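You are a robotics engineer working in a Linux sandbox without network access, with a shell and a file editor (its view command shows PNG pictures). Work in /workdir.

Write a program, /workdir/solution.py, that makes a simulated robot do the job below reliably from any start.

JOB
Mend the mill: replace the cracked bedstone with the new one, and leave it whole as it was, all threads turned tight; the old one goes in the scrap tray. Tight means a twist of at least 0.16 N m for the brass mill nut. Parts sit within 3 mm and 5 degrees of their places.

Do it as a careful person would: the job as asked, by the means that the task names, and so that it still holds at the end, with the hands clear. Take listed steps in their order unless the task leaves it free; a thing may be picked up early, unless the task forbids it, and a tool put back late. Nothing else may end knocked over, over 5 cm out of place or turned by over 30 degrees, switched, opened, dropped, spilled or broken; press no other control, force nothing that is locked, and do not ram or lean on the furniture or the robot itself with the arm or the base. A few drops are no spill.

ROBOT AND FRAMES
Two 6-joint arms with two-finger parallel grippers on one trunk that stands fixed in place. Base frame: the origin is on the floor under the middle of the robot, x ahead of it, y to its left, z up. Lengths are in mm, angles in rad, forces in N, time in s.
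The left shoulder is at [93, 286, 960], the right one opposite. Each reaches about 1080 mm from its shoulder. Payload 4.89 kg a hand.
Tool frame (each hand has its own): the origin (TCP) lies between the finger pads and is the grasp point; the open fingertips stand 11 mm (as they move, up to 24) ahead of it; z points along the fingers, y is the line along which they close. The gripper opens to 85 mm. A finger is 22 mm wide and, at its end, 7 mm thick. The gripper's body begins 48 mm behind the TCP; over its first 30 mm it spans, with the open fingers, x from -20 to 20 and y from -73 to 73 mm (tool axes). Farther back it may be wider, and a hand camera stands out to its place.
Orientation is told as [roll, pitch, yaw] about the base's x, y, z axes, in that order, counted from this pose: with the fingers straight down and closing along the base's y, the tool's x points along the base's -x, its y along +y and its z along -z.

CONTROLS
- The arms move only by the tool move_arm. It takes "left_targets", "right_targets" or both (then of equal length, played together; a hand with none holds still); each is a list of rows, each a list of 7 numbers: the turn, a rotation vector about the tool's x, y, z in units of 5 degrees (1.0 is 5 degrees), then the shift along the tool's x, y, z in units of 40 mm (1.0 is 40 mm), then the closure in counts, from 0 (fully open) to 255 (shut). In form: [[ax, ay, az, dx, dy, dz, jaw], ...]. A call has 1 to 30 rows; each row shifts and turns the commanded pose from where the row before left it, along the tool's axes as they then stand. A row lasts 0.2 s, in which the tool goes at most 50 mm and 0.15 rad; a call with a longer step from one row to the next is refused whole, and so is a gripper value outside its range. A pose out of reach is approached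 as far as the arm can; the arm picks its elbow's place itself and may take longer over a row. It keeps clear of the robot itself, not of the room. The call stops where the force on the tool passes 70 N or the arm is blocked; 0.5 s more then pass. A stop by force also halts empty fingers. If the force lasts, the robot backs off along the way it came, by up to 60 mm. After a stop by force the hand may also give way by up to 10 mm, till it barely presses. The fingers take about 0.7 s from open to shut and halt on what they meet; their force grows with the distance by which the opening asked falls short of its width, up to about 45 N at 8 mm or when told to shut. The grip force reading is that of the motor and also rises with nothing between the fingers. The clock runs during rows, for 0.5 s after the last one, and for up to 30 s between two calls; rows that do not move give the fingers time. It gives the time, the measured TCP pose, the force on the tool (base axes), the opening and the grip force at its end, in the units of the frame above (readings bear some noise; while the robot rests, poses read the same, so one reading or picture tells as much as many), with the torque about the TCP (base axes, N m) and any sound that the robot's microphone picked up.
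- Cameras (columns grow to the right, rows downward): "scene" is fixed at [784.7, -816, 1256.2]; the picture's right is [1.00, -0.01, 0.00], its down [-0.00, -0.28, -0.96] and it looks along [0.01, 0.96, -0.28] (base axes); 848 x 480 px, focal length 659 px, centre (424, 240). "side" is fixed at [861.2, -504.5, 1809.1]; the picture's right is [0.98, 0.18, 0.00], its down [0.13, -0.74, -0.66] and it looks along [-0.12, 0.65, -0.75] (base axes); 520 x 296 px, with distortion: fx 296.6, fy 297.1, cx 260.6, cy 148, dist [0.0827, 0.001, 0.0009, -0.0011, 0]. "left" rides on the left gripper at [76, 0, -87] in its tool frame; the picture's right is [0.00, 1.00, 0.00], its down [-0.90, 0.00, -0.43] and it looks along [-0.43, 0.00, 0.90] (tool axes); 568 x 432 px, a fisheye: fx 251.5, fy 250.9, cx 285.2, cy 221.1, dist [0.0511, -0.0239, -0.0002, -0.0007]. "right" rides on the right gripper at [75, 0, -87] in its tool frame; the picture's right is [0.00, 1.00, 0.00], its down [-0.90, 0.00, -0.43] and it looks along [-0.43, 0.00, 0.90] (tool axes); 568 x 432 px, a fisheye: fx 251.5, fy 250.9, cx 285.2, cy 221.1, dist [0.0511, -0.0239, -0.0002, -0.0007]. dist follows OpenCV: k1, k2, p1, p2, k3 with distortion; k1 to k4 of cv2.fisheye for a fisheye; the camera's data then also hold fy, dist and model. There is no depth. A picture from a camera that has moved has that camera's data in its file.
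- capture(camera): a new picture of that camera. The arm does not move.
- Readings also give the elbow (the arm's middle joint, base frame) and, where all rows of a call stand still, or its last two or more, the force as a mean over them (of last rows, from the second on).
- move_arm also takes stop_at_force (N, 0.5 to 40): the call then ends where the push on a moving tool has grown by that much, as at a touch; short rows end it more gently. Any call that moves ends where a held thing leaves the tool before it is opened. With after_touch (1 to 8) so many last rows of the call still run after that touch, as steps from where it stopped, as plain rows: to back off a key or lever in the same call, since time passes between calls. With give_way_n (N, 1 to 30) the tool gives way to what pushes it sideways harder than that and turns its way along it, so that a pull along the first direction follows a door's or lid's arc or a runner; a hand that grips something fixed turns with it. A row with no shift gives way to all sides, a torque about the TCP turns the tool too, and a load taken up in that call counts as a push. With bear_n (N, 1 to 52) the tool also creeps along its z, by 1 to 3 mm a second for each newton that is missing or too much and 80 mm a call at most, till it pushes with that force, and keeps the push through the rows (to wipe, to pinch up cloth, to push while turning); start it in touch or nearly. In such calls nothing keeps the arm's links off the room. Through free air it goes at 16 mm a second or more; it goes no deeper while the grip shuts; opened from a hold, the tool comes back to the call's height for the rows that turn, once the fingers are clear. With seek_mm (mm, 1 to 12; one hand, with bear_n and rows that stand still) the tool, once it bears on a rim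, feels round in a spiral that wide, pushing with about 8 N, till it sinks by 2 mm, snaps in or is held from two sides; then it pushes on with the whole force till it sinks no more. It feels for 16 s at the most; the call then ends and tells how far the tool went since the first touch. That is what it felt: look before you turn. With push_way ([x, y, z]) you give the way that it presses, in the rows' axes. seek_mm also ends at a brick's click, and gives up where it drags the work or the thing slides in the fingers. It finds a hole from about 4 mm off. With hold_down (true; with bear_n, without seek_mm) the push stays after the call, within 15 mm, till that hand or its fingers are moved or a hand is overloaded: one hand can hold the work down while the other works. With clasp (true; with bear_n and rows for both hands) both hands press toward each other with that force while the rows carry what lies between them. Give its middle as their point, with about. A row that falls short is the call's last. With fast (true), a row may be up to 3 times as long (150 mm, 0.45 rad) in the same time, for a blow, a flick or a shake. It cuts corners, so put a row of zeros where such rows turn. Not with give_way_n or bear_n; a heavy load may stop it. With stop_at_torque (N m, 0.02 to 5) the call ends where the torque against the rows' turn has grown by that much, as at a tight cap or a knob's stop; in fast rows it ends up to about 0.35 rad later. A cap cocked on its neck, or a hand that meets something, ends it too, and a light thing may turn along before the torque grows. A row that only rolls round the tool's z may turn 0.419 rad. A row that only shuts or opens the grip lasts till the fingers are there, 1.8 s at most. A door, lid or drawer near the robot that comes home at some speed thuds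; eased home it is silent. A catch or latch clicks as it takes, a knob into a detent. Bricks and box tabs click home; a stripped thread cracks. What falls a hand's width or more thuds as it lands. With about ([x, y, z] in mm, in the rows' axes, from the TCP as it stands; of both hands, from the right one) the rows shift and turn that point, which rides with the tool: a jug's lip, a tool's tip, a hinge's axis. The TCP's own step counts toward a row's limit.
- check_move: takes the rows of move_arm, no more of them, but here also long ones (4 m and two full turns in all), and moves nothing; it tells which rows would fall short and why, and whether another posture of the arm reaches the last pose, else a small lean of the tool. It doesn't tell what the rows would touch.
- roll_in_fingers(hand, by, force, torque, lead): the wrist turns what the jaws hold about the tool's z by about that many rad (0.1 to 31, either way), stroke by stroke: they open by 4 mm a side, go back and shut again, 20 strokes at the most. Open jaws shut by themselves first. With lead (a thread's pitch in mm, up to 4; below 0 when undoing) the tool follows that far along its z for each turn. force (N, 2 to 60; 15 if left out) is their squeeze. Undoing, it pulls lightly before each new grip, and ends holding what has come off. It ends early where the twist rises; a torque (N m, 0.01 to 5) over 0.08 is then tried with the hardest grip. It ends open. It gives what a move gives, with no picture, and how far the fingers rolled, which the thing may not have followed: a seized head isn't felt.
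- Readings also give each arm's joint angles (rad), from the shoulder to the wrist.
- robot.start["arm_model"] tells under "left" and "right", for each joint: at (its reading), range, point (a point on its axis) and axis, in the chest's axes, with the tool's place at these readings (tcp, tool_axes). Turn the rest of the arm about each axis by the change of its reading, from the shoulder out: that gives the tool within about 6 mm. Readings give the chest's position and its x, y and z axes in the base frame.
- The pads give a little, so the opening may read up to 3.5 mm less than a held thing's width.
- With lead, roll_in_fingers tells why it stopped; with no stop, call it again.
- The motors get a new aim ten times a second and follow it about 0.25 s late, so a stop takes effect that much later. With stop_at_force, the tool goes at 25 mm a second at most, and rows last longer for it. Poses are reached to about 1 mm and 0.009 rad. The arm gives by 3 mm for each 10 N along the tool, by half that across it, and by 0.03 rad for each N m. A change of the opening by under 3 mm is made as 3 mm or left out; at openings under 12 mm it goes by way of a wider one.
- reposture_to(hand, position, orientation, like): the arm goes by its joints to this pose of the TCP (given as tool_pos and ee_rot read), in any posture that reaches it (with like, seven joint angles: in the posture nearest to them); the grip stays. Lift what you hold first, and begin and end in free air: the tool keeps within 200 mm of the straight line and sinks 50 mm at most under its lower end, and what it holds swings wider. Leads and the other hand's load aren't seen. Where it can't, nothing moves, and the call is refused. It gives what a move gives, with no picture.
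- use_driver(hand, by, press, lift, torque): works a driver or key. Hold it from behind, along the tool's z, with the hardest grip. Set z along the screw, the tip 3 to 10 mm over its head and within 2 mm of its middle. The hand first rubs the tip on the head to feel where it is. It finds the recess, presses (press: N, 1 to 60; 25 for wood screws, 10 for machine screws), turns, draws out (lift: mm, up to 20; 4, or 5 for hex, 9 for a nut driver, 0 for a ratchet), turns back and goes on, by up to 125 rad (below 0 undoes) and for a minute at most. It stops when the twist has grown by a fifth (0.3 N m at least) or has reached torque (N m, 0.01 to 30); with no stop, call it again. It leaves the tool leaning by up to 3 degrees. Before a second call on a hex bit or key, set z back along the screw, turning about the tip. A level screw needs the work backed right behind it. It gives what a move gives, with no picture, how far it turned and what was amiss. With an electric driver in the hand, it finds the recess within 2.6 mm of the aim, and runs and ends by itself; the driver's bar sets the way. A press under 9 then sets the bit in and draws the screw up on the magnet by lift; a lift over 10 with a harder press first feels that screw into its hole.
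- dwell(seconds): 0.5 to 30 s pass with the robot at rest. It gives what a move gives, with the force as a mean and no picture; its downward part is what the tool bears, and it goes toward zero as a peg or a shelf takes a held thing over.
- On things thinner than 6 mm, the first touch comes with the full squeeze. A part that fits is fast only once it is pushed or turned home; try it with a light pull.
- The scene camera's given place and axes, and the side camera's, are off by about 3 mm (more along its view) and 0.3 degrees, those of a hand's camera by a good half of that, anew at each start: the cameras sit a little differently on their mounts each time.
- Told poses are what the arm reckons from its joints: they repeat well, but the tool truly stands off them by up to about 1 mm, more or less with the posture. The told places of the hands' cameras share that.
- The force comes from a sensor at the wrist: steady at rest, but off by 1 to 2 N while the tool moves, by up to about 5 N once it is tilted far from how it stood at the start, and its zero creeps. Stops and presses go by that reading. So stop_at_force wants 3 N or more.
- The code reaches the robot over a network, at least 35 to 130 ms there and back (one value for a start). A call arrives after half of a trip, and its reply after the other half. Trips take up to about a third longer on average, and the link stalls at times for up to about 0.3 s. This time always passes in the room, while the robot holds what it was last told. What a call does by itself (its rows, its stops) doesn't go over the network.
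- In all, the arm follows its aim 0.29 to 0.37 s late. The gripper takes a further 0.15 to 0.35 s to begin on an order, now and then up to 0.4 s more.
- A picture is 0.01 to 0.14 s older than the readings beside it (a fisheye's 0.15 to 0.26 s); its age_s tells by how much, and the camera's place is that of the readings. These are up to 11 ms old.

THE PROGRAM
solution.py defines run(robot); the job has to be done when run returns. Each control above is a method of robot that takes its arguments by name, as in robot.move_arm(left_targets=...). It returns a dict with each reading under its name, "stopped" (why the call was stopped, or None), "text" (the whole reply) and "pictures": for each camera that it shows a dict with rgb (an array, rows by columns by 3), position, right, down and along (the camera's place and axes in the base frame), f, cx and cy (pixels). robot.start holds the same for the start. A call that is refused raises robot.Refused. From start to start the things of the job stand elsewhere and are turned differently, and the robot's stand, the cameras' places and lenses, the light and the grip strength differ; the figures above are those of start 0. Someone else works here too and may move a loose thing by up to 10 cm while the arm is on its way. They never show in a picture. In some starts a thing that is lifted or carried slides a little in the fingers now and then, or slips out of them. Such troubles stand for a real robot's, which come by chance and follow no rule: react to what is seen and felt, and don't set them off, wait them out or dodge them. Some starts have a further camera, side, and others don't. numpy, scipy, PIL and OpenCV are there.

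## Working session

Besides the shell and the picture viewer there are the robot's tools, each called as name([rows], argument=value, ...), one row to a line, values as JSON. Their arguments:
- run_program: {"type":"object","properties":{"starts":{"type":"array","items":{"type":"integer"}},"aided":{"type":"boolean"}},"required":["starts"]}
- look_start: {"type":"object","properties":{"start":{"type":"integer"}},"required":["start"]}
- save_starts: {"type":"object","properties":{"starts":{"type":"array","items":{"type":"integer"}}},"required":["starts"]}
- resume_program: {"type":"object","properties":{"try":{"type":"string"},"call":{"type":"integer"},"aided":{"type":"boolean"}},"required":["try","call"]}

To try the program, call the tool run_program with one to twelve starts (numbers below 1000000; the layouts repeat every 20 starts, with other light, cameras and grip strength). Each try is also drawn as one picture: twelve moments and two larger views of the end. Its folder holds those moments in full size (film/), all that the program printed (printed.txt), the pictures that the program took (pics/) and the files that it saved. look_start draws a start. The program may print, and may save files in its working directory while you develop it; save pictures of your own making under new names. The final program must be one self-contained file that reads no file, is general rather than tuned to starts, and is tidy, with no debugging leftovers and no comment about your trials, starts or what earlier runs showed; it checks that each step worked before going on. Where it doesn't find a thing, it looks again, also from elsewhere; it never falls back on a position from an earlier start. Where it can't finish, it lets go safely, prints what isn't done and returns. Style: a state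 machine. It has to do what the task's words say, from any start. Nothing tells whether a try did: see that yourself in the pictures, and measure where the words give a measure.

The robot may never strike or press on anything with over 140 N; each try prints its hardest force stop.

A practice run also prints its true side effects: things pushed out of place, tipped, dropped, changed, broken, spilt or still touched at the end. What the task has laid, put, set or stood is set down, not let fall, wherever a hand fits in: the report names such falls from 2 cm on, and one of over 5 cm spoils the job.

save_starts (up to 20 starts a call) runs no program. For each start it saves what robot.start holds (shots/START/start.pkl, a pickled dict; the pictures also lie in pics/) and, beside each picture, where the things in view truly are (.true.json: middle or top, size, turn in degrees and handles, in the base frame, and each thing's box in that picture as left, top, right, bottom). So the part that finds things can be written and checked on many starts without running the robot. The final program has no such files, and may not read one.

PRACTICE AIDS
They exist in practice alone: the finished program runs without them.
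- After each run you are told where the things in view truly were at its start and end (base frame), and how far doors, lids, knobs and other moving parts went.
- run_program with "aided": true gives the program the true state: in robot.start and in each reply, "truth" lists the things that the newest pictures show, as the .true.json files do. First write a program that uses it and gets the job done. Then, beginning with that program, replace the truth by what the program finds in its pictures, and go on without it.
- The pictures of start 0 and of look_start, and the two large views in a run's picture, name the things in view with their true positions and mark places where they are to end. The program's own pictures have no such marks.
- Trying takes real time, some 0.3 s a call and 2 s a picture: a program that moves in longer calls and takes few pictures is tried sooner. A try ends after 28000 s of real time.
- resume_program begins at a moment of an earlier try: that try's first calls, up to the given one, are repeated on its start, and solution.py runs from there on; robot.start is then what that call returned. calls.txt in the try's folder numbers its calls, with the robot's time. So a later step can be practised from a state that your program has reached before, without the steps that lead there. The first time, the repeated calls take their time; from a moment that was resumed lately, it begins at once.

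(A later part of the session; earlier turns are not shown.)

```bash
cd /workdir; cat dev/src/10_shapes.py dev/src/20_vision.py
```

```text
"""Mend the pigment mill: swap its cracked bedstone for the new one.

The mill is a stack of parts on an upright spindle, closed by a brass nut. One hand takes the
stack apart, parks the parts on clear wood, lays the cracked stone in the scrap tray and builds
the stack up again on the new stone. Lengths are in mm, angles in rad, forces in N.
"""
import itertools
import math
from dataclasses import dataclass, replace
from enum import Enum, auto

import cv2
import numpy as np
from scipy import ndimage
from scipy.optimize import least_squares
from scipy.spatial import ConvexHull
from scipy.spatial.transform import Rotation

UP = np.array([0.0, 0.0, 1.0])


class Trouble(Exception):
    """A step didn't come off as it should."""


# ---------------------------------------------------------------- the things of the job

@dataclass(frozen=True)
class Shape:
    """A kind of thing. Heights count from its own underside; `seat` counts from the bench."""
    name: str
    colour: str
    radius: float
    height: float
    wall: float = None      # where the wall that has the top's colour begins, if it has one
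    bore: float = 0.0
    seat: float = 0.0       # height of the underside when the part is on the mill
    grip: float = 19.5      # height of the point between the finger pads in a grip
    lean: float = 0.0       # how the hand leans to keep its body off the spindle
    waist: float = 11.0     # height at which it is taken to set it on its feet
    rests: tuple = (18, 90)  # tilts, in degrees, at which it can come to lie and then looks different


SPINDLE_TOP = 168.0
SPINDLE_RADIUS = 5.0
THREAD_PITCH = 1.25
THREAD_LENGTH = 7.5
CRANK_ARM = 62.0
CRANK_ARM_WIDTH = 12.0
CRANK_ARM_HEIGHT = 8.0
KNOB_RADIUS = 10.0
KNOB_HEIGHT = 44.0
FOOT_RADIUS = 66.0
HOPPER_FOOT = 16.0
NUT_BOSS = 8.0
TRAY_HALF = np.array([64.0, 54.0])
TRAY_WALL = 3.0
TRAY_FLOOR = 4.0
NOMINAL_BENCH = 800.0
STONE_LEAN = 0.75

MILL = Shape("mill", "pale", 59.0, 44.0)
TRAY = Shape("scrap tray", "blue", 85.0, 20.0, wall=7.0)
OLD_STONE = Shape("cracked bedstone", "grey", 28.0, 22.0, wall=0.0, bore=5.0, seat=40.0, lean=STONE_LEAN)
NEW_STONE = Shape("new bedstone", "white", 28.0, 22.0, bore=5.0, seat=40.0, lean=STONE_LEAN)
RUNNER = Shape("runner stone", "pink", 28.0, 22.0, bore=5.0, seat=62.0, grip=19.0, lean=STONE_LEAN)
HOPPER = Shape("hopper", "copper", 27.0, 34.0, wall=25.0, bore=5.0, seat=84.0, grip=34.5, waist=30.0,
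               rests=(20, 66, 160, 180))
COLLAR = Shape("collar", "steel", 12.0, 14.0, bore=5.0, seat=118.0, waist=7.0, rests=(90,))
CRANK = Shape("crank", "green", 13.0, 22.0, wall=0.0, bore=5.0, seat=132.0, grip=20.5, waist=29.0, rests=(86, -86))
NUT = Shape("nut", "brass", 15.0, 16.0, wall=6.0, bore=4.5, seat=155.0, rests=(90, 180))
WORN_STACK = [OLD_STONE, RUNNER, HOPPER, COLLAR, CRANK, NUT]
MENDED_STACK = [NEW_STONE, *WORN_STACK[1:]]


def heading(angle):
    """Level unit vectors at these angles about the vertical."""
    return np.stack([np.cos(angle), np.sin(angle), np.zeros_like(angle, dtype=float)], -1)


def wrap(angle):
    return (angle + math.pi) % math.tau - math.pi


def apart(a, b):
    """Level distance between points."""
    return np.linalg.norm(np.asarray(a)[..., :2] - np.asarray(b)[..., :2], axis=-1)


def ring(radius, height, count=48):
    return radius * heading(np.linspace(0, math.tau, count, endpoint=False)) + height * UP


def contour(body, eye, count):
    """Evenly spread points round a convex body as it is seen from above, and the contour's direction at each."""
    flat = (body - eye)[:, :2] / (eye - body)[:, 2:]
    corners = ConvexHull(flat).vertices
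    loop = np.r_[corners, corners[0]]
    length = np.r_[0, np.cumsum(np.linalg.norm(np.diff(flat[loop], axis=0), axis=1))]
    marks = np.linspace(0, length[-1], count, endpoint=False)
    points = np.column_stack([np.interp(marks, length, values) for values in body[loop].T])
    return points, np.roll(points, -1, 0) - np.roll(points, 1, 0)


@dataclass(frozen=True, eq=False)
class Thing:
    """A shape standing upright; `base` is the point under its axis."""
    shape: Shape
    base: np.ndarray
    yaw: float = 0.0
    quality: float = 0.0
    tilt: float = 0.0

    def gap(self, points):
        """Level distance of points from the thing's footprint, negative inside it."""
        offset = points[..., :2] - self.base[:2]
        cos, sin = math.cos(self.yaw), math.sin(self.yaw)
        along, across = offset @ [cos, sin], offset @ [-sin, cos]
        if self.shape is TRAY:
            return np.maximum(abs(along) - TRAY_HALF[0], abs(across) - TRAY_HALF[1])
        gap = np.hypot(along, across) - self.shape.radius
        if self.shape is CRANK:
            arm = np.hypot(along - np.clip(along, 0, CRANK_ARM), across) - CRANK_ARM_WIDTH / 2
            return np.minimum(gap, arm)
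        return gap

    def posts(self):
        """Upright cylinders that hold the thing, each as (base, radius, height)."""
        if self.shape is MILL:
            return [(self.base, FOOT_RADIUS, MILL.height), (self.base, SPINDLE_RADIUS, SPINDLE_TOP)]
        posts = [(self.base, self.shape.radius, self.shape.height)]
        if self.shape is CRANK:
            arm = CRANK_ARM * heading(self.yaw)
            posts += [(self.base + arm * share, CRANK_ARM_WIDTH / 2 + 2, CRANK_ARM_HEIGHT) for share in (0.35, 0.6)]
            posts.append((self.base + arm, KNOB_RADIUS, KNOB_HEIGHT))
        return posts

    def bodies(self):
        """Convex pieces of the thing, each as points on it."""
        if self.shape is TRAY:
            rim = self.outline(self.base)[0][0]
            return [np.vstack([rim, rim - TRAY.height * UP])]
        return [base + np.vstack([ring(radius, 0.0, 16), ring(radius, height, 16)])
                for base, radius, height in self.posts()]

    def distance(self, points):
        """How far the points are from the thing and from the space under it; of the tray, from its walls."""
        if self.shape is TRAY:
            prisms = [(abs(self.gap(points)), self.base[2] + TRAY.height)]
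        else:
            prisms = [(apart(points, base) - radius, base[2] + height) for base, radius, height in self.posts()]
        return np.min([np.hypot(np.maximum(gap, 0), np.maximum(points[..., 2] - top, 0)) for gap, top in prisms], 0)

    def outline(self, eye):
        """Contours seen from `eye`, each as (points, directions with the inside on their left, colour inside)."""
        shape = self.shape
        along, across = heading(self.yaw), heading(self.yaw + math.pi / 2)
        if shape is TRAY:
            spread = np.linspace(-0.8, 0.8, 12)[:, None]
            sides = [(sign * a, half, b * other) for sign in (1, -1)
                     for a, b, (half, other) in ((along, across, TRAY_HALF), (across, along, TRAY_HALF[::-1]))]
            edge = np.vstack([out * half + spread * run for out, half, run in sides])
            outward = np.repeat([out for out, _, _ in sides], len(spread), 0)
        else:
            outward = ring(1.0, 0.0)
            if shape is CRANK:
                outward = outward[outward @ along < 0.6]
            edge = shape.radius * outward
        top = np.full(len(edge), shape.height)
        foot = top if shape.wall is None else np.full(len(edge), shape.wall)
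        if shape is CRANK:
            run = np.linspace(shape.radius + 5, CRANK_ARM - KNOB_RADIUS - 3, 14)[:, None] * along
            sides = np.repeat([across, -across], len(run), 0)
            edge = np.vstack([edge, np.vstack([run, run]) + sides * CRANK_ARM_WIDTH / 2])
            outward = np.vstack([outward, sides])
            top, foot = np.r_[top, [CRANK_ARM_HEIGHT] * len(sides)], np.r_[foot, [0.0] * len(sides)]
        wall_shows = np.sum((eye - self.base - edge) * outward, 1) > 0
        edge = self.base + edge + np.where(wall_shows, foot, top)[:, None] * UP
        contours = [(edge, np.cross(UP, outward), shape.colour)]
        if shape.bore:
            contours.append((*contour(self.base + ring(shape.bore, shape.height, 24), eye, 24), "shade"))
        return contours


def solids(shape):
    """Convex pieces of a part that have its colour, each as points on it, in the part's own axes."""
    def turned(*rings):
        return np.vstack([ring(radius, height, 24) for radius, height in rings])

    top = shape.radius, shape.height
    if shape is HOPPER:
        return [turned((HOPPER_FOOT, 0.0), (shape.radius, shape.wall), top)]
    if shape is NUT:
        return [turned((NUT_BOSS, 0.0), (shape.radius, shape.wall), top)]
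    pieces = [turned((shape.radius, 0.0), top)]
    if shape is CRANK:
        half = CRANK_ARM_WIDTH / 2
        pieces.append(np.array([*itertools.product((0.0, CRANK_ARM + half), (-half, half), (0.0, CRANK_ARM_HEIGHT))]))
    return pieces


class Fallen(Thing):
    """A part after a fall, tipped by `tilt` about its own x axis; `base` is the point under its waist."""

    def placed(self, points):
        """Points in the part's own axes, in the base frame."""
        points, turn = np.atleast_2d(points), Rotation.from_euler("xz", [self.tilt, self.yaw])
        turned = turn.apply(np.vstack([points, *solids(self.shape)]) - self.shape.waist * UP)
        return self.base + turned[:len(points)] - turned[len(points):, 2].min() * UP

    def on_axis(self, height):
        return self.placed(height * UP)[0]

    def outline(self, eye):
        shape = self.shape
        contours = [(*contour(self.placed(piece), eye, 40), shape.colour) for piece in solids(shape)]
        foot, top = self.on_axis(0.0), self.on_axis(shape.height)
        facing = (top - foot) @ (eye - top) / (shape.height * np.linalg.norm(eye - top))
        if abs(facing) > 0.5:
            bore = ring(shape.bore, shape.height if facing > 0 else 0.0, 12)
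            contours.append((*contour(self.placed(bore), eye, 12), "shade"))
        return contours


# ---------------------------------------------------------------- seeing

def ramp(value, low, high):
    return np.clip((value - low) / (high - low), 0.0, 1.0)


# How well a pixel suits a colour, from its log redness, blueness and lightness against the bench's wood.
COLOURS = {
    "wood": lambda r, b, l: ramp(np.hypot(r, 0.75 * (b - 0.01)), 0.12, 0.06) * ramp(l, 0.48, 0.3),
    "pale": lambda r, b, l: ramp(b, 0.08, 0.2) * ramp(r, -0.36, -0.28) * ramp(l, -0.45, 0.15),
    "white": lambda r, b, l: ramp(b, 0.08, 0.2) * ramp(r, -0.4, -0.32) * ramp(r, -0.06, -0.14) * ramp(l, 0.05, 0.6),
    "grey": lambda r, b, l: ramp(b, 0.06, 0.2) * ramp(r, -0.4, -0.3) * ramp(l, 0.6, 0.3),
    "steel": lambda r, b, l: ramp(b - r, 0.08, 0.36) * ramp(r, -0.4, -0.3),
    "pink": lambda r, b, l: ramp(b, 0.06, 0.2) * ramp(r, -0.2, -0.1) * ramp(l, -0.6, 0.0),
    "copper": lambda r, b, l: ramp(r, 0.1, 0.3),
    "brass": lambda r, b, l: np.maximum(ramp(b, -0.08, -0.3) * ramp(r, 0.35, 0.2), ramp(l, 0.55, 0.85)),
    "green": lambda r, b, l: ramp(r, -0.18, -0.34) * ramp(b, 0.46, 0.38),
    "blue": lambda r, b, l: ramp(b, 0.25, 0.42) * ramp(r, -0.25, -0.38),
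    "shade": lambda r, b, l: -l / 0.7,
}


class View:
    """A picture with the place and lens of its camera."""

    def __init__(self, picture):
        self.picture = picture
        self.remount(np.zeros(6))
        rgb = cv2.GaussianBlur(picture["rgb"].astype(np.float32), (0, 0), 0.7) + 6
        tone = np.log(np.dstack([rgb[..., 0] / rgb[..., 1], rgb[..., 2] / rgb[..., 1], rgb.mean(2)]))
        woody = (abs(tone[..., 0] - 0.25) < 0.14) & (abs(tone[..., 1] + 0.36) < 0.15) & (tone[..., 2] > 3.3)
        self.tone = tone - (np.median(tone[woody], 0) if woody.sum() > 500 else np.float32([0.25, -0.34, 4.5]))
        self.covered = np.zeros(rgb.shape[:2], np.uint8)
        if picture.get("model") == "fisheye":
            rows, columns = np.indices(self.covered.shape)
            self.covered[np.hypot(columns - picture["cx"], rows - picture["cy"]) > 0.48 * rgb.shape[1]] = 1
        self.paints = {}

    def remount(self, mount):
        """Correct the told place by a shift and a turn, both in the camera's own axes."""
        told = np.array([self.picture[axis] for axis in ("right", "down", "along")], float)
        self.eye = self.picture["position"] + mount[:3] @ told
        self.axes = Rotation.from_rotvec(mount[3:]).as_matrix().T @ told

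    def project(self, points):
        lens = self.picture
        x, y, z = np.moveaxis((points - self.eye) @ self.axes.T, -1, 0)
        if lens.get("model") == "fisheye":
            off = np.hypot(x, y) + 1e-9
            angle = np.minimum(np.arctan2(off, z), 1.5)
            scale = angle * np.polyval([*lens["dist"][::-1], 1.0], angle ** 2) / off
            u, v = x * scale, y * scale
        else:
            u, v = x / np.maximum(z, 1.0), y / np.maximum(z, 1.0)
            if "dist" in lens:
                k1, k2, p1, p2, k3 = lens["dist"]
                r2 = np.minimum(u * u + v * v, 4.0)
                gain = 1 + r2 * (k1 + r2 * (k2 + r2 * k3))
                u, v = (u * gain + 2 * p1 * u * v + p2 * (r2 + 2 * u * u),
                        v * gain + 2 * p2 * u * v + p1 * (r2 + 2 * v * v))
        return np.stack([lens["cx"] + lens["f"] * u, lens["cy"] + lens.get("fy", lens["f"]) * v], -1)

    def silhouette(self, bodies):
        """Mask of the pixels that these convex bodies, each given by points on it, take up."""
        mask = np.zeros_like(self.covered)
        for points in bodies:
            pixels = np.clip(self.project(points), -3000, 3000).round().astype(np.int32)
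            cv2.fillConvexPoly(mask, cv2.convexHull(pixels), 1)
        return cv2.dilate(mask, np.ones((5, 5), np.uint8))

    def cover(self, bodies):
        """From now on, leave out what these bodies hide."""
        self.covered |= self.silhouette(bodies)
        self.paints.clear()

    def paint(self, colour):
        """How well each pixel suits the colour; NaN where the view is covered."""
        if colour not in self.paints:
            tone = cv2.GaussianBlur(self.tone, (0, 0), 1.0) if colour in ("pink", "wood") else self.tone
            paint = cv2.GaussianBlur(COLOURS[colour](*np.moveaxis(tone, -1, 0)).astype(np.float32), (0, 0), 0.8)
            self.paints[colour] = np.where(self.covered, np.float32("nan"), paint)
        return self.paints[colour]

    def read(self, colour, points):
        return sample(self.paint(colour), self.project(points))


def sample(image, pixels):
    """Interpolated values of a one-channel image; NaN outside it."""
    flat = np.clip(pixels, -9, 9999).reshape(-1, 2).astype(np.float32)
    padded = np.vstack([flat, np.zeros((-len(flat) % 512, 2), np.float32)]).reshape(-1, 512, 2)
    values = cv2.remap(image, padded, None, cv2.INTER_LINEAR, borderValue=math.nan)
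    return values.ravel()[:len(flat)].reshape(pixels.shape[:-1])


def known_mean(values, axis, least=0.0):
    """Mean of the values that are known, as if at least that share of them were, the rest being zero."""
    count = np.maximum(np.isfinite(values).sum(axis), max(least * np.shape(values)[axis], 1))
    return np.nansum(values, axis) / count


def plane_grid(centre, span, cell):
    """Level square grid of points about `centre`, indexed [x, y]."""
    steps = np.arange(-round(span / cell), round(span / cell) + 1) * cell
    return centre + np.stack([*np.meshgrid(steps, steps, indexing="ij"), np.zeros((len(steps),) * 2)], -1)


def peaks(score, count, spacing):
    """Indices of the highest local maxima."""
    tops = np.argwhere((score == ndimage.maximum_filter(score, spacing)) & (score > score.min()))
    return [tuple(tops[i]) for i in np.argsort(-score[tuple(tops.T)])[:count]]


def contrasts(view, thing, moves):
    """Colour step across each contour point, for each small move (dx, dy, dz, dyaw) of the thing."""
    found = []
    for points, directions, colour in thing.outline(view.eye):
        pixels = view.project(points)
        tangent = view.project(points + 0.1 * directions) - pixels
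        normal = tangent[:, ::-1] * [-1, 1] / (np.linalg.norm(tangent, axis=1, keepdims=True) + 1e-9)
        swing = np.cross(UP, points - thing.base)
        slopes = np.array([(view.project(points + 0.01 * way) - pixels) / 0.01 for way in (*np.eye(3), swing)])
        moved = pixels + np.tensordot(moves, slopes, 1)
        paint = view.paint(colour)
        found.append(np.clip(sample(paint, moved - 1.6 * normal) - sample(paint, moved + 1.6 * normal), -1, 1))
    return np.hstack(found)


def best_move(views, thing, moves):
    """The thing after that move which fits the pictures best; its quality is the mean colour step on its outline."""
    score = known_mean(np.hstack([contrasts(view, thing, moves) for view in views]), 1, 0.6 / len(views))
    best = np.argmax(score - 1e-6 * np.abs(moves).sum(1))
    return replace(thing, base=thing.base + moves[best, :3], yaw=thing.yaw + moves[best, 3], quality=float(score[best]))


def align(views, thing, step=2.0, free_height=False):
    """Slide the thing's outline onto the pictures."""
    taps = np.arange(-3, 4)
    turns = taps / 55 if thing.shape in (TRAY, CRANK) else taps / 30 if thing.tilt % math.pi else [0]
    grid = np.array(list(itertools.product(taps, taps, taps if free_height else [0], turns)))
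    for size in (step, step / 2, step / 4, 0.2):
        thing = best_move(views, thing, grid * size)
    return thing


def spots(views, shape, centre, span, count=4):
    """Upright shapes on the level of `centre`, within `span` of it, where the pictures have such patches of colour."""
    cell = 4.0 if shape in (TRAY, MILL) else 2.0
    level = {TRAY: 14.0, CRANK: 12.0}.get(shape, shape.height)
    grid = plane_grid(centre + level * UP, span + shape.radius + 20, cell)
    patch = plane_grid(np.zeros(3), 20 + (CRANK_ARM + 10 if shape is CRANK else shape.radius), cell)
    yaws = {TRAY: np.arange(12) * math.pi / 12, CRANK: np.arange(32) * math.tau / 32}.get(shape, [0.0])
    paints = np.array([view.read(shape.colour, grid) for view in views])
    seen, paint = np.float32(np.isfinite(paints).sum(0)), np.nansum(paints, 0)

    def share(region):
        kernel = np.float32(region) / region.sum()
        blur = lambda image: cv2.filter2D(image, -1, kernel, borderType=cv2.BORDER_CONSTANT)
        return blur(paint) / np.maximum(blur(seen), 0.6)

    scores = []
    for yaw in yaws:
        gap = Thing(shape, np.zeros(3), yaw).gap(patch)
        inside = (gap < 0) & (gap > -22) if shape is MILL else gap < 0
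        scores.append(share(inside) - share((gap > 4) & (gap < 16)))
    score = np.where(apart(grid, centre) <= span, np.max(scores, 0), -1.0)
    return [Thing(shape, grid[i] - level * UP, yaws[np.argmax([s[i] for s in scores])])
            for i in peaks(score, count, 9) if score[i] > 0.12]


def best_of(things):
    return max(things, key=lambda thing: thing.quality, default=None)


def locate(views, shape, centre, span):
    """The best match for an upright shape, or None."""
    return best_of(align(views, spot) for spot in spots(views, shape, centre, span))


def how_it_lies(views, spot):
    """The best match near this spot for a part that may lie in any way; a near tie counts as upright."""
    shape, taps = spot.shape, np.arange(-15.0, 16.0, 2.5)
    shifts = np.array(list(itertools.product(taps, taps, [0], [0])))
    found = []
    for tilt in np.radians([0, *shape.rests]):
        yaws = np.arange(20) * math.tau / 20 if tilt % math.pi else [0.0]
        tries = []
        for yaw in spot.yaw + np.linspace(-0.3, 0.3, 5) if shape is CRANK else yaws:
            part = Fallen(shape, spot.base, yaw, tilt=tilt)
            centring = (spot.base - part.on_axis(shape.height / 2)) * [1, 1, 0]
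            tries.append(best_move(views, replace(part, base=spot.base + centring), shifts))
        found.append(align(views, best_of(tries), step=1.0))
    best, upright = best_of(found), found[0]
    return best if best.quality > upright.quality + 0.03 else Thing(shape, upright.base, upright.yaw, upright.quality)


def mill_candidates(views, bench):
    """Places where the pictures show the mill's bands of colour over one another, likeliest first."""
    grid = plane_grid(np.array([700.0, 0.0, bench]), 800, 8.0)[45:-45]
    bands = (("wood", 88, 0), ("green", 63, 9), ("pale", 48, 42), ("copper", 24, 107))
    score = np.zeros(grid.shape[:2])
    for view in views:
        towards = np.arctan2(view.eye[1] - grid[..., 1], view.eye[0] - grid[..., 0])
        arc = heading(towards[..., None] + np.linspace(-1.1, 1.1, 5))
        shares = [known_mean(view.read(colour, grid[:, :, None] + radius * arc + height * UP), -1)
                  for colour, radius, height in bands]
        score += np.prod(np.array(shares) + 0.05, 0) ** 0.5
    return [grid[i] for i in peaks(ndimage.gaussian_filter(score, 1.0), 4, 15)]


def crank_yaw(views, mill):
    """The way that the crank points on the mill, by the green of its arm."""
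    base = mill.base + CRANK.seat * UP
    yaws = np.radians(np.arange(0, 360, 1.0))
    run = np.linspace(20, CRANK_ARM - 14, 12)[:, None]

    def strip(aside):
        points = base + run * heading(yaws)[:, None] + aside * heading(yaws + math.pi / 2)[:, None] + 3 * UP
        return known_mean(np.hstack([view.read("green", points) for view in views]), 1)

    half = CRANK_ARM_WIDTH / 2
    score = (strip(half - 2) + strip(2 - half) - strip(half + 4) - strip(-half - 4)) / 2
    return wrap(yaws[np.argmax(ndimage.gaussian_filter1d(score, 2.0, mode="wrap"))])


def calibrate(views, mill, height_doubt):
    """Fit the camera's mounting error and the mill's place to where the views show the dish and the nut.

    Returns the mounting error and the mill; the views are corrected by it."""
    marks = []
    for view in views:
        for shape, seat in ((MILL, 0.0), (NUT, NUT.seat)):
            found = align([view], Thing(shape, mill.base + seat * UP), free_height=shape is MILL)
            if found.quality > 0.35:
                marks.append((view, seat + shape.height, view.project(found.base + shape.height * UP)))

    def misfit(x):
        for view in views:
            view.remount(x[:6] * [1, 1, 1, 0.001, 0.001, 0.001])
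        errors = [(view.project(mill.base + x[6:] + height * UP) - pixel) / 0.7 for view, height, pixel in marks]
        return np.concatenate([*errors, x / [1.5, 1.5, 2.5, 5, 5, 5, 20, 20, height_doubt]])

    x = least_squares(misfit, np.zeros(9), loss="soft_l1").x
    misfit(x)
    return x[:6] * [1, 1, 1, 0.001, 0.001, 0.001], replace(mill, base=mill.base + x[6:])
```

```bash
cd /workdir; cat dev/src/30_arm.py dev/src/40_bench.py
```

```text
# ---------------------------------------------------------------- the hand's shape and the arm's reach

FULL_OPENING = 85.3
PADS_AHEAD = 8.0        # from the TCP to the middle of the pads when they hold a part
PAD_HALF_WIDTH = 11.0
UPPER_ARM = 425.0
FOREARM = 392.0
WRIST_ASIDE = 134.0     # how far the wrist runs beside the plane of the arm's links
WRIST_LINK = 100.0
WRIST_BEHIND = 242.0    # from the wrist's centre to the TCP
ROLL_RANGE = 2.75       # how far the last joint is turned either way


def fingertip(opening):
    """How far the fingertips stand ahead of the TCP: their links swing forward as they close."""
    return math.sqrt(57.15 ** 2 - (opening / 2 - 5.2) ** 2) - 32.2


def hand_bodies(opening):
    """Convex pieces of the gripper that its camera can see, as points in the tool frame."""
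    half, tip = opening / 2, fingertip(opening)

    def slab(*sections):
        corners = [[(x, y, z) for x in (-depth, depth) for y in span] for depth, span, z in sections]
        return np.vstack([np.linspace(a, b, 5).reshape(-1, 3) for a, b in zip(corners, corners[1:])])

    pad = slab((11.5, (half - 1, half + 8), tip), (14, (half - 1, half + 14), tip - 38))
    links = slab((20, (half - 2, half + 32), tip - 36), (20, (2, 75), -70), (20, (2, 75), -95))
    return [pad, links, pad * [1, -1, 1], links * [1, -1, 1], slab((20, (-42, 42), -47), (38, (-42, 42), -90))]


def hand_balls(opening):
    """Balls that hold the gripper and its camera, as rows of (x, y, z, radius) in the tool frame."""
    half, tip = opening / 2, fingertip(opening)
    finger = np.array([(-6, half + 4, tip - 5, 7), (6, half + 4, tip - 5, 7), (0, half + 6, tip - 22, 13),
                       (0, half + 14, tip - 46, 20), (0, 48, -68, 26)])
    body = [(0, 0, -88, 42), (0, 0, -135, 42), (0, 0, -185, 42), (80, 0, -99, 26), (-42, 0, -99, 26)]
    return np.vstack([finger, finger * [1, -1, 1, 1], body])


@dataclass(frozen=True, eq=False)
class Pose:
    """The TCP's place, the way that the hand faces, and how far its fingers lean that way.

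    Place and azimuth may be arrays of many poses."""
    point: np.ndarray
    azimuth: float
    lean: float = 0.0

    @property
    def axes(self):
        ahead, cos, sin = heading(self.azimuth), math.cos(self.lean), math.sin(self.lean)
        return np.stack([-cos * ahead - sin * UP, np.cross(UP, ahead), sin * ahead - cos * UP], -1)

    def shifted(self, by):
        return replace(self, point=self.point + by)

    def at_height(self, height):
        return self.shifted((height - self.point[2]) * UP)

    def towards(self, other, share):
        mix = lambda a, b: a + share * (b - a)
        return Pose(mix(self.point, other.point), mix(self.azimuth, other.azimuth), mix(self.lean, other.lean))


@dataclass(frozen=True, eq=False)
class Grasp:
    """How the hand holds a part: the point of the part's axis that is `height` over its base is at `point`, in the
    tool frame. Where only some of the hand's azimuths suit, `turns` are the part's yaws past them."""
    shape: Shape
    lean: float
    width: float
    height: float
    point: np.ndarray
    turns: np.ndarray = None

    @property
    def wide(self):
        return self.width + 16

    def pose(self, base, azimuth):
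        held = Pose(base + self.height * UP, azimuth, self.lean)
        return held.shifted(-held.axes @ self.point)


def usual_grasp(shape, lean=None):
    """The grasp on an upright part; the crank's arm has to run between the fingers."""
    return Grasp(shape, shape.lean if lean is None else lean, 2 * shape.radius, shape.grip,
                 np.array([0.0, 0.0, PADS_AHEAD]), np.array([0.0, math.pi]) if shape is CRANK else None)


def waist_height(shape, tilt):
    return Fallen(shape, np.zeros(3), tilt=tilt).on_axis(shape.waist)[2]


def fallen_grasp(part, side, lean, room_after=15.0):
    """A grasp across a fallen part's axis from one side, with the pads' lowest corner off the bench.

    Leaning the other way, that corner hangs `room_after` under the part's waist. The crank is taken by its knob."""
    shape, height, sin = part.shape, waist_height(part.shape, part.tilt), math.sin(lean)
    width, aside = (2 * KNOB_RADIUS, CRANK_ARM) if shape is CRANK else (2 * shape.radius, 0.0)
    room = min(height - 2, 12)
    off_middle = (room_after - room) * sin
    from_tip = (room - PAD_HALF_WIDTH * abs(sin) + off_middle * sin) / math.cos(lean)
    point = np.array([off_middle, -side * aside, fingertip(width) - from_tip])
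    return Grasp(shape, lean, width, height, point, np.array([side * math.pi / 2]) if part.tilt % math.pi else None)


def tipping_grasps(part, side):
    """The grasps in which a fallen part is taken up, and set down tipped back by up to a quarter turn."""
    angle = np.clip(part.tilt, -math.pi / 2, math.pi / 2)
    after = waist_height(part.shape, part.tilt - angle)
    take = fallen_grasp(part, side, -side * angle / 2, min(after + 1, 15))
    return take, replace(take, lean=-take.lean, height=after)


def carrying_grasps(part):
    """Grasps in which a fallen part can be carried elsewhere as it lies."""
    grasps = [fallen_grasp(part, side, lean) for side in (1, -1) for lean in (0.0, 0.35, STONE_LEAN)]
    if abs(math.sin(part.tilt)) < 0.4:
        return [replace(grasp, turns=None) for grasp in grasps]
    if part.shape is CRANK:
        along, aside = CRANK_ARM / 2, (CRANK_ARM_HEIGHT / 2 - CRANK.waist) * math.sin(part.tilt)
        grasps += [replace(grasps[0], width=CRANK_ARM_HEIGHT, turns=np.array([turn]),
                           point=np.array([side * along, side * aside, fingertip(CRANK_ARM_HEIGHT) - 11]))
                   for side, turn in ((1, 0.0), (-1, math.pi))]
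    return grasps


class Arm:
    """The geometry of one arm."""

    def __init__(self, name, start):
        self.name = name
        self.side = 1 if name == "left" else -1
        self.root = start["chest position"] + np.array(start["arm_model"][name]["point"][0]) @ start["chest axes"]

    def radial(self, point):
        """The azimuth at which the hand faces straight along the arm at this point."""
        offset = point - self.root
        aside = np.arcsin(WRIST_ASIDE / np.maximum(apart(point, self.root), WRIST_ASIDE))
        return np.arctan2(offset[..., 1], offset[..., 0]) + self.side * aside

    def unwind(self, point, azimuth):
        """The same azimuth, counted so that the last joint gets there without passing its stop."""
        return self.radial(point) + wrap(azimuth - self.radial(point))

    def wrist(self, pose):
        """The wrist's centre, the end of the forearm, and the azimuth of the links' plane."""
        fingers = pose.axes[..., 2]
        centre = pose.point - WRIST_BEHIND * fingers
        plane = self.radial(centre)
        normal = heading(plane + math.pi / 2)
        link = np.cross(fingers, normal)
        link /= np.linalg.norm(link, axis=-1, keepdims=True)
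        return centre, centre - WRIST_LINK * link + self.side * WRIST_ASIDE * normal, plane

    def slack(self, pose):
        """How much farther the arm could stretch in this pose."""
        return UPPER_ARM + FOREARM - np.linalg.norm(self.wrist(pose)[1] - self.root, axis=-1)

    def within_reach(self, pose):
        """The pose, drawn toward the arm's root as far as it has to be."""
        while self.slack(pose) < 6:
            pose = pose.shifted(-4 * heading(self.wrist(pose)[2]))
        return pose

    def balls(self, pose, opening):
        """Centres and radii of balls that hold the hand, the wrist and the lower forearm."""
        hand = hand_balls(opening)
        centres = pose.point[..., None, :] + np.einsum("...ij,kj->...ki", pose.axes, hand[:, :3])
        centre, end, plane = self.wrist(pose)
        bend = end - self.side * WRIST_ASIDE * heading(plane + math.pi / 2)
        up_arm = self.root + 150 * UP - end
        up_arm /= np.linalg.norm(up_arm, axis=-1, keepdims=True)
        links = [centre, (centre + bend) / 2, *np.linspace(bend, end, 4), *np.linspace(end, end + 180 * up_arm, 4)[1:]]
        return np.concatenate([centres, np.stack(links, -2)], -2), np.r_[hand[:, 3], [48.0] * len(links)]


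# ---------------------------------------------------------------- the bench

MAP_SPAN = 560.0
MAP_CELL = 4.0
CLEAR_OF_MILL = SPINDLE_TOP + 15


class Bench:
    """What is known of the bench: where its wood is clear, and where the things of the job stand."""

    def __init__(self, views, things):
        self.things = {thing.shape: thing for thing in things}
        self.stack = list(WORN_STACK)
        self.amiss = set()      # parts that are at their goal, but have to be put there again
        self.grid = plane_grid(self.mill.base, MAP_SPAN, MAP_CELL)
        for view in views:
            view.cover([body for thing in things for body in thing.bodies()])
        votes = np.array([view.read("wood", self.grid) for view in views])
        seen = np.isfinite(votes).any(0)
        wood = ndimage.median_filter(known_mean(votes, 0), 3) > 0.58
        flecks, _ = ndimage.label(seen & ~wood)
        wood |= (flecks > 0) & (np.bincount(flecks.ravel())[flecks] < 25)
        gaps = {thing.shape: thing.gap(self.grid) for thing in things}
        shaded = (np.min(list(gaps.values()), 0) < 20) | (gaps[MILL] < 48)
        patches, _ = ndimage.label(ndimage.binary_opening(wood | shaded, iterations=3))
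        patch = patches == patches[len(patches) // 2, len(patches) // 2]
        depth = self.depth_from_front(wood)
        self.clear_radius = MAP_CELL * ndimage.distance_transform_edt(np.pad(patch & (depth > 0), 1))[1:-1, 1:-1]
        clutter = seen & (depth > 20) & ~wood & ~shaded
        self.clutter_gap = MAP_CELL * ndimage.distance_transform_edt(~clutter)
        self.clutter_top = self.level + np.minimum(40 + MAP_CELL * ndimage.distance_transform_edt(clutter), 100)

    def depth_from_front(self, wood):
        """How far each cell lies behind the front edge: the line before the mill where the wood begins."""
        angles, depths = np.radians(np.arange(-90.0, 91.0)), np.arange(-280, -40, MAP_CELL)
        inward, along = heading(angles[:, None, None]), heading(angles[:, None, None] + math.pi / 2)
        lines = self.mill.base + depths[:, None, None] * inward + np.linspace(-300, 300, 61)[:, None] * along
        rise = ndimage.gaussian_filter1d(self.lookup(wood, lines).mean(-1), 2.0, axis=1, order=1)
        angle, depth = peaks(rise, 1, 3)[0]
        return (self.grid - self.mill.base) @ heading(angles[angle]) - depths[depth]

    @property
    def mill(self):
        return self.things[MILL]

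    @property
    def level(self):
        return self.mill.base[2]

    def seat(self, shape):
        return self.mill.base + shape.seat * UP

    def scrapped(self):
        stone = self.things.get(OLD_STONE)
        return stone is not None and bool(self.things[TRAY].gap(stone.base) < -OLD_STONE.radius + 6)

    def note(self, thing):
        """Take in where a thing stands now; what is on the mill or in the tray goes along with it."""
        for shape in {MILL: self.stack, TRAY: [OLD_STONE] * self.scrapped()}.get(thing.shape, []):
            rider = self.things[shape]
            self.things[shape] = replace(rider, base=rider.base + thing.base - self.things[thing.shape].base)
        self.things[thing.shape] = thing

    def take(self, shape):
        """The part is off the bench and off the mill."""
        self.things.pop(shape, None)
        self.amiss.discard(shape)
        self.stack = [part for part in self.stack if part is not shape]

    def let_fall(self, thing):
        """The part left the fingers here: it is down the spindle, or else somewhere near."""
        if apart(thing.base, self.mill.base) < 8 and thing.base[2] < self.level + CLEAR_OF_MILL + 5:
            self.stack.append(thing.shape)
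            self.note(replace(thing, base=self.seat(thing.shape)))
        else:
            self.note(replace(thing, base=self.ground(thing.base)))
        self.amiss.add(thing.shape)

    def ground(self, point):
        """The point of the bench, or of the tray's floor, under this one."""
        return np.r_[point[:2], self.level + TRAY_FLOOR * (self.things[TRAY].gap(point) < 0)]

    def cluttered(self, point):
        """Whether there was no bare wood at this point when the job began."""
        return self.lookup(self.clear_radius, point) == 0

    def block(self, thing):
        """Put nothing down any more where this thing would stand."""
        self.clear_radius = np.clip(thing.gap(self.grid), 0, self.clear_radius)

    def lookup(self, table, points):
        index = np.clip(np.rint((points - self.grid[0, 0]) / MAP_CELL).astype(int), 0, len(table) - 1)
        return table[index[..., 0], index[..., 1]]


# ---------------------------------------------------------------- choosing grips and places

HOVER = 70.0            # how far over a place on the bench the hand stops to look
OTHER_HAND_COST = 2.5
DETOUR_COST = 5.0


class Goal(Enum):
    BENCH = auto()
    TRAY = auto()
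    MILL = auto()


@dataclass(frozen=True, eq=False)
class Hold:
    """A grasp on a part that stands at `base`; `strain` tells how awkward it is."""
    arm: Arm
    grasp: Grasp
    base: np.ndarray
    azimuth: float
    strain: float

    @property
    def pose(self):
        return self.grasp.pose(self.base, self.azimuth)


@dataclass(frozen=True, eq=False)
class Errand:
    """One part carried by one hand; `onward` is the arm and the grasp that will take it on from the bench."""
    arm: Arm
    take: Grasp
    put: Grasp
    goal: Goal
    cost: float
    onward: tuple = None
    tipping: bool = False   # the part is a fallen one

    @property
    def shape(self):
        return self.take.shape


def shortfall(value, wanted, scale):
    return (np.maximum(wanted - value, 0) / scale) ** 2


def cheapest(errands):
    return min(errands, key=lambda errand: errand.cost)


class Planner:
    """Chooses hands, grips and places that are within reach and keep clear of the other things."""

    def __init__(self, bench, main, other):
        self.bench, self.main = bench, main
        self.arms = {main: 0.0, other: OTHER_HAND_COST}

    def strain(self, arm, grasp, base, azimuth):
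        """How awkward it is to hold a part that stands at `base`; infinite where it can't be done."""
        bench, pose, lean = self.bench, grasp.pose(base, azimuth), abs(grasp.lean)
        centres, radii = arm.balls(pose, grasp.wide)
        on_mill = bool(np.all(apart(base, bench.mill.base) < 1))
        others = [thing for shape, thing in bench.things.items()
                  if shape is not grasp.shape and not (on_mill and shape in (MILL, *bench.stack))]
        room = np.min([thing.distance(centres) - radii for thing in others], (0, -1))
        over = np.maximum(centres[..., 2] - bench.lookup(bench.clutter_top, centres), 0)
        clutter_room = np.min(np.hypot(bench.lookup(bench.clutter_gap, centres), over) - radii, -1)
        raised = pose.shifted((CLEAR_OF_MILL - grasp.shape.seat if on_mill else HOVER) * UP)
        slack = np.minimum(arm.slack(pose), arm.slack(raised))
        twist = abs(wrap(azimuth - arm.radial(base)))
        cost = ((twist * (0.7 + 1.5 * lean)) ** 2 + shortfall(slack, 40, 18)
                + shortfall(room, 26, 9) + shortfall(clutter_room, 20, 11))
        return np.where((slack > 6) & (room > -2) & (twist < ROLL_RANGE - 2 * lean), cost, np.inf)

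    def best_hold(self, arm, grasp, bases, azimuths=None, extra=0.0):
        """The least awkward of these places and azimuths."""
        bases = np.reshape(bases, (-1, 1, 3))
        if azimuths is None:
            azimuths = arm.radial(bases) + np.linspace(-1.6, 1.6, 33)
        azimuths = arm.unwind(bases, azimuths + np.zeros((len(bases), 1)))
        cost = self.strain(arm, grasp, bases, azimuths) + extra
        row, column = np.unravel_index(np.argmin(cost), cost.shape)
        return Hold(arm, grasp, bases[row, 0], float(azimuths[row, column]), float(cost[row, column]))

    def pick(self, arm, grasp):
        """How to take a part from where it is."""
        thing = self.bench.things[grasp.shape]
        return self.best_hold(arm, grasp, thing.base, None if grasp.turns is None else thing.yaw - grasp.turns)

    def scrap(self, arm, grasp):
        """Where in the tray, and how, to lay the cracked stone."""
        tray = self.bench.things[TRAY]
        bases = plane_grid(tray.base + TRAY_FLOOR * UP, 32, 4.0).reshape(-1, 3)
        bases = bases[tray.gap(bases) < -OLD_STONE.radius - TRAY_WALL - 5]
        return self.best_hold(arm, grasp, bases, extra=(apart(bases, tray.base)[:, None] / 16) ** 2)

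    def park(self, arm, grasp, onward=None, turn=None):
        """Where on clear wood, and how, to put a part whose yaw is `turn` past the hand's azimuth."""
        bench, shape = self.bench, grasp.shape
        bases = bench.grid[::3, ::3][bench.clear_radius[::3, ::3] > shape.radius + 18]
        bases = bases[apart(bases, bench.mill.base) < 400][:, None]
        if not len(bases):
            raise Trouble("there is no clear place on the bench")
        azimuths = arm.radial(bases) + np.linspace(-1.2, 1.2, 9)
        if turn is None:
            turn = 0.0 if grasp.turns is None else grasp.turns[0]
        others = [thing for thing in bench.things.values() if thing.shape is not shape]
        reserved = self.reserved(shape)
        spare, gaps = [], []
        for offset, radius, height in Thing(shape, np.zeros(3)).posts():
            points = bases + offset[0] * heading(azimuths + turn)
            spare.append(bench.lookup(bench.clear_radius, points) - radius)
            gaps += [thing.gap(points) - radius for thing in others]
            gaps += [np.hypot(apart(points, centre), max(centre[2] - bench.level - height, 0)) - size - radius + 15
                     for centre, size in reserved]
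        spare, gap = np.min(spare, 0), np.min(gaps, 0)
        cost = shortfall(spare, 50, 20) + shortfall(gap, 55, 20) + (apart(bases, bench.mill.base) / 250) ** 2
        if onward:
            heir, next_grasp = onward
            faces = heir.radial(bases) if next_grasp.turns is None else azimuths + turn - next_grasp.turns[0]
            cost += self.strain(heir, next_grasp, bases, faces)
        return self.best_hold(arm, grasp, bases, azimuths, np.where((spare > 14) & (gap > 22), cost, np.inf))

    def reserved(self, shape):
        """Balls of room that the leaning hand will need for the stones, other than this one."""
        bench, holds = self.bench, []
        if shape is not OLD_STONE and not bench.scrapped():
            holds.append(min((self.scrap(arm, usual_grasp(OLD_STONE)) for arm in self.arms),
                             key=lambda hold: hold.strain + self.arms[hold.arm]))
        holds += [self.pick(self.main, usual_grasp(stone)) for stone in (NEW_STONE, RUNNER)
                  if stone is not shape and stone in bench.things and stone not in bench.stack]
        if not shape.lean and RUNNER in bench.stack and OLD_STONE in bench.stack:
            holds.append(self.park(self.main, usual_grasp(RUNNER)))
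        balls = []
        for hold in holds:
            if math.isfinite(hold.strain):
                balls += [*zip(*hold.arm.balls(hold.pose, hold.grasp.wide)), (hold.base, hold.grasp.shape.radius)]
        return [(centre, size) for centre, size in balls if centre[2] - size < bench.level + 80]

    def errand(self, shape, goal):
        """The easiest way to get an upright part to its goal, or to a place from where that is easier."""
        usual = usual_grasp(shape)
        free = shape not in self.bench.stack and shape is not CRANK
        grasps = [usual] + [usual_grasp(shape, lean) for lean in (0.0, 0.35, STONE_LEAN) if free and lean != shape.lean]
        picks = {(arm, grasp): self.pick(arm, grasp).strain + cost
                 for arm, cost in self.arms.items() for grasp in grasps}
        if goal is Goal.TRAY:
            best = cheapest(Errand(arm, grasp, grasp, goal, cost + self.scrap(arm, grasp).strain)
                            for (arm, grasp), cost in picks.items())
            heir = min(self.arms, key=lambda arm: self.scrap(arm, usual).strain)
            rest = DETOUR_COST + self.scrap(heir, usual).strain
        else:
            heir, rest = self.main, DETOUR_COST
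            best = Errand(heir, usual, usual, goal, picks[heir, usual])
        if best.cost < rest or goal is Goal.BENCH:
            return best
        onward = heir, usual
        detours = [Errand(arm, grasp, grasp, Goal.BENCH, cost + self.park(arm, grasp, onward).strain + rest, onward)
                   for (arm, grasp), cost in picks.items() if math.isfinite(cost)]
        return cheapest([best, *detours])

    def righting(self, part):
        """The easiest way to tip a fallen part back by up to a quarter turn, or to a place where that can be done."""
        errands = []
        for (arm, cost), side in itertools.product(self.arms.items(), (1, -1)):
            take, put = tipping_grasps(part, side)
            cost += self.park(arm, put).strain
            errands.append(Errand(arm, take, put, Goal.BENCH, cost + self.pick(arm, take).strain, tipping=True))
            carry = min((self.pick(arm, grasp) for grasp in carrying_grasps(part)), key=lambda hold: hold.strain)
            cost += DETOUR_COST + carry.strain + self.park(arm, carry.grasp, (arm, take)).strain
            errands.append(Errand(arm, carry.grasp, carry.grasp, Goal.BENCH, cost, (arm, take), tipping=True))
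        return cheapest(errands)

    def next_errand(self):
        """What to carry next, or None once the mill is built up again."""
        bench, stack = self.bench, self.bench.stack
        for thing in bench.things.values():
            if thing.tilt:
                return self.righting(thing)
        if NEW_STONE not in stack:
            fetch = self.errand(NEW_STONE, Goal.MILL)
            if fetch.goal is Goal.BENCH:
                return fetch
        if OLD_STONE in stack[:-1] or bench.amiss.intersection(stack[:-1]):
            return self.errand(stack[-1], Goal.BENCH)
        if OLD_STONE in bench.amiss or not bench.scrapped():
            scrap = self.errand(OLD_STONE, Goal.TRAY)
            if math.isfinite(scrap.cost) or not bench.scrapped():
                return scrap
        if bench.amiss.intersection(stack):
            return self.errand(stack[-1], Goal.MILL)
        return self.errand(MENDED_STACK[len(stack)], Goal.MILL) if stack != MENDED_STACK else None
```

```bash
cd /workdir; cat dev/src/50_hand.py
```

```text
# ---------------------------------------------------------------- moving a hand

TRAVEL_HEIGHT = 240.0   # of the TCP over the bench: hand and part then clear the mill
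REST_HEIGHT = 400.0
ROW_SHIFT = 45.0
ROW_TURN = 0.135
ROW_ROLL = 0.41
SQUEEZE = 10.0          # how much narrower than the part the fingers are asked to close
SIDEWAYS_GIVE = 0.15    # mm for each newton


class Hand:
    """One gripper with its camera."""

    def __init__(self, robot, name):
        self.robot, self.name, self.arm = robot, name, Arm(name, robot.start)
        self.readings = robot.start
        self.mount = np.zeros(6)
        self.width = FULL_OPENING
        self.level = NOMINAL_BENCH

    def read(self, name):
        return np.array(self.readings[f"{self.name}_{name}"], float)

    @property
    def axes(self):
        return Rotation.from_euler("xyz", self.read("ee_rot")).as_matrix() @ np.diag([-1.0, 1.0, -1.0])

    @property
    def pose(self):
        point, (_, across, fingers) = self.read("tool_pos"), self.axes.T
        azimuth = float(self.arm.unwind(point, math.atan2(-across[0], across[1])))
        return Pose(point, azimuth, math.atan2(fingers @ heading(azimuth), -fingers[2]))

    def holds(self, grasp):
        return -5.0 < self.read("opening") - grasp.width < 3.0 and self.read("grip_force") > 10

    def row(self, turn=(0, 0, 0), shift=(0, 0, 0)):
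        closure = 255 * (1 - np.clip(self.width / FULL_OPENING, 0, 1))
        return np.r_[np.divide(turn, math.radians(5)), np.divide(shift, 40), closure].tolist()

    def play(self, rows, **options):
        """Run the rows; tells whether a stop that was asked for ended them."""
        for first in range(0, len(rows), 30):
            try:
                self.readings = self.robot.move_arm(**{f"{self.name}_targets": rows[first:first + 30]}, **options)
            except self.robot.Refused as refusal:
                raise Trouble(f"a move was refused: {refusal}") from refusal
            if self.readings["stopped"]:
                if not options:
                    raise Trouble(f"the {self.name} hand was stopped: {self.readings['stopped']}")
                return True
        return False

    def rows_through(self, poses, step):
        start, axes, rows = self.pose, self.axes, []
        point = start.point
        for goal in poses:
            turn = math.hypot(goal.azimuth - start.azimuth, goal.lean - start.lean)
            count = math.ceil(max(np.linalg.norm(goal.point - start.point) / step, turn / ROW_TURN, 1))
            for share in np.arange(1, count + 1) / count:
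                pose = start.towards(goal, share)
                rows.append(self.row(Rotation.from_matrix(axes.T @ pose.axes).as_rotvec(), (pose.point - point) @ axes))
                point, axes = pose.point, pose.axes
            start = goal
        return rows

    def move(self, *poses):
        """Go straight from pose to pose through free air."""
        self.play(self.rows_through(poses, ROW_SHIFT))

    def settle(self, pose):
        """Take out what is left of the way to the pose, and come to rest there."""
        self.play(self.rows_through([pose], ROW_SHIFT) + [self.row()])

    def feel(self, pose, step, force):
        """Go slowly to the pose; tells whether something was touched on the way."""
        return self.play(self.rows_through([pose], step), stop_at_force=force)

    def nudge(self, shift):
        self.play([self.row(shift=shift @ self.axes)])

    def travel(self, goal):
        """Go to the pose; unless it is near, by way of a height that clears the mill."""
        here, height = self.pose, self.level + TRAVEL_HEIGHT
        turn = abs(goal.azimuth - here.azimuth) + abs(goal.lean - here.lean)
        near = apart(here.point, goal.point) < 12 and turn < 0.25
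        raised = [self.arm.within_reach(pose.at_height(height)) for pose in (here, goal) if pose.point[2] < height - 5]
        self.move(*([] if near else raised), goal)
        self.settle(goal)

    def rise(self):
        """Go carefully straight up, to a height that clears the mill."""
        if self.pose.point[2] < self.level + TRAVEL_HEIGHT - 5:
            self.feel(self.arm.within_reach(self.pose.at_height(self.level + TRAVEL_HEIGHT)), 5, 10)

    def rest(self):
        """Draw back to the arm's own side of the robot."""
        place = np.r_[self.arm.root[:2] + [360, 0], self.level + REST_HEIGHT]
        if np.linalg.norm(self.pose.point - place) > 10:
            self.travel(Pose(place, 0.0))

    def set_width(self, width):
        self.width = width
        self.play([self.row()])

    def grip(self, grasp):
        """Close on a part."""
        self.set_width(grasp.width - SQUEEZE)
        if not self.holds(grasp):
            raise Trouble(f"the {grasp.shape.name} isn't between the fingers")

    def give_way(self, unloaded):
        """Shift along a sideways force that has come since the `unloaded` reading."""
        push = (self.read("wrist_force") - unloaded) * [1, 1, 0]
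        if np.linalg.norm(push) > 2.5:
            self.nudge(SIDEWAYS_GIVE * push)

    def roll_to(self, twist, pace=ROW_ROLL, height=None, **options):
        """Roll the upright hand to this twist from its radial azimuth.

        It goes to the given height meanwhile, or else follows the nut's thread."""
        pose = self.pose
        angle = pose.azimuth - self.arm.radial(pose.point) - twist
        sink = angle * THREAD_PITCH / math.tau if height is None else pose.point[2] - height
        count = math.ceil(abs(angle) / pace + 1e-6)
        return self.play([self.row((0, 0, angle / count), (0, 0, sink / count))] * count, **options)

    def tug(self):
        """Pull lightly upward; tells whether what the hand holds is fast."""
        return self.feel(self.pose.shifted(6 * UP), 1.0, 3.5)

    def seek(self, span):
        """Press down lightly and feel round for the hole."""
        self.play([self.row()] * 3, bear_n=8, seek_mm=span, push_way=(-UP @ self.axes).tolist())

    def view(self, picture):
        view = View(picture)
        view.remount(self.mount)
        view.cover([self.read("tool_pos") + body @ self.axes.T for body in hand_bodies(float(self.read("opening")))])
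        return view

    def look(self):
        return self.view(self.robot.capture(camera=self.name)["pictures"][self.name])
```

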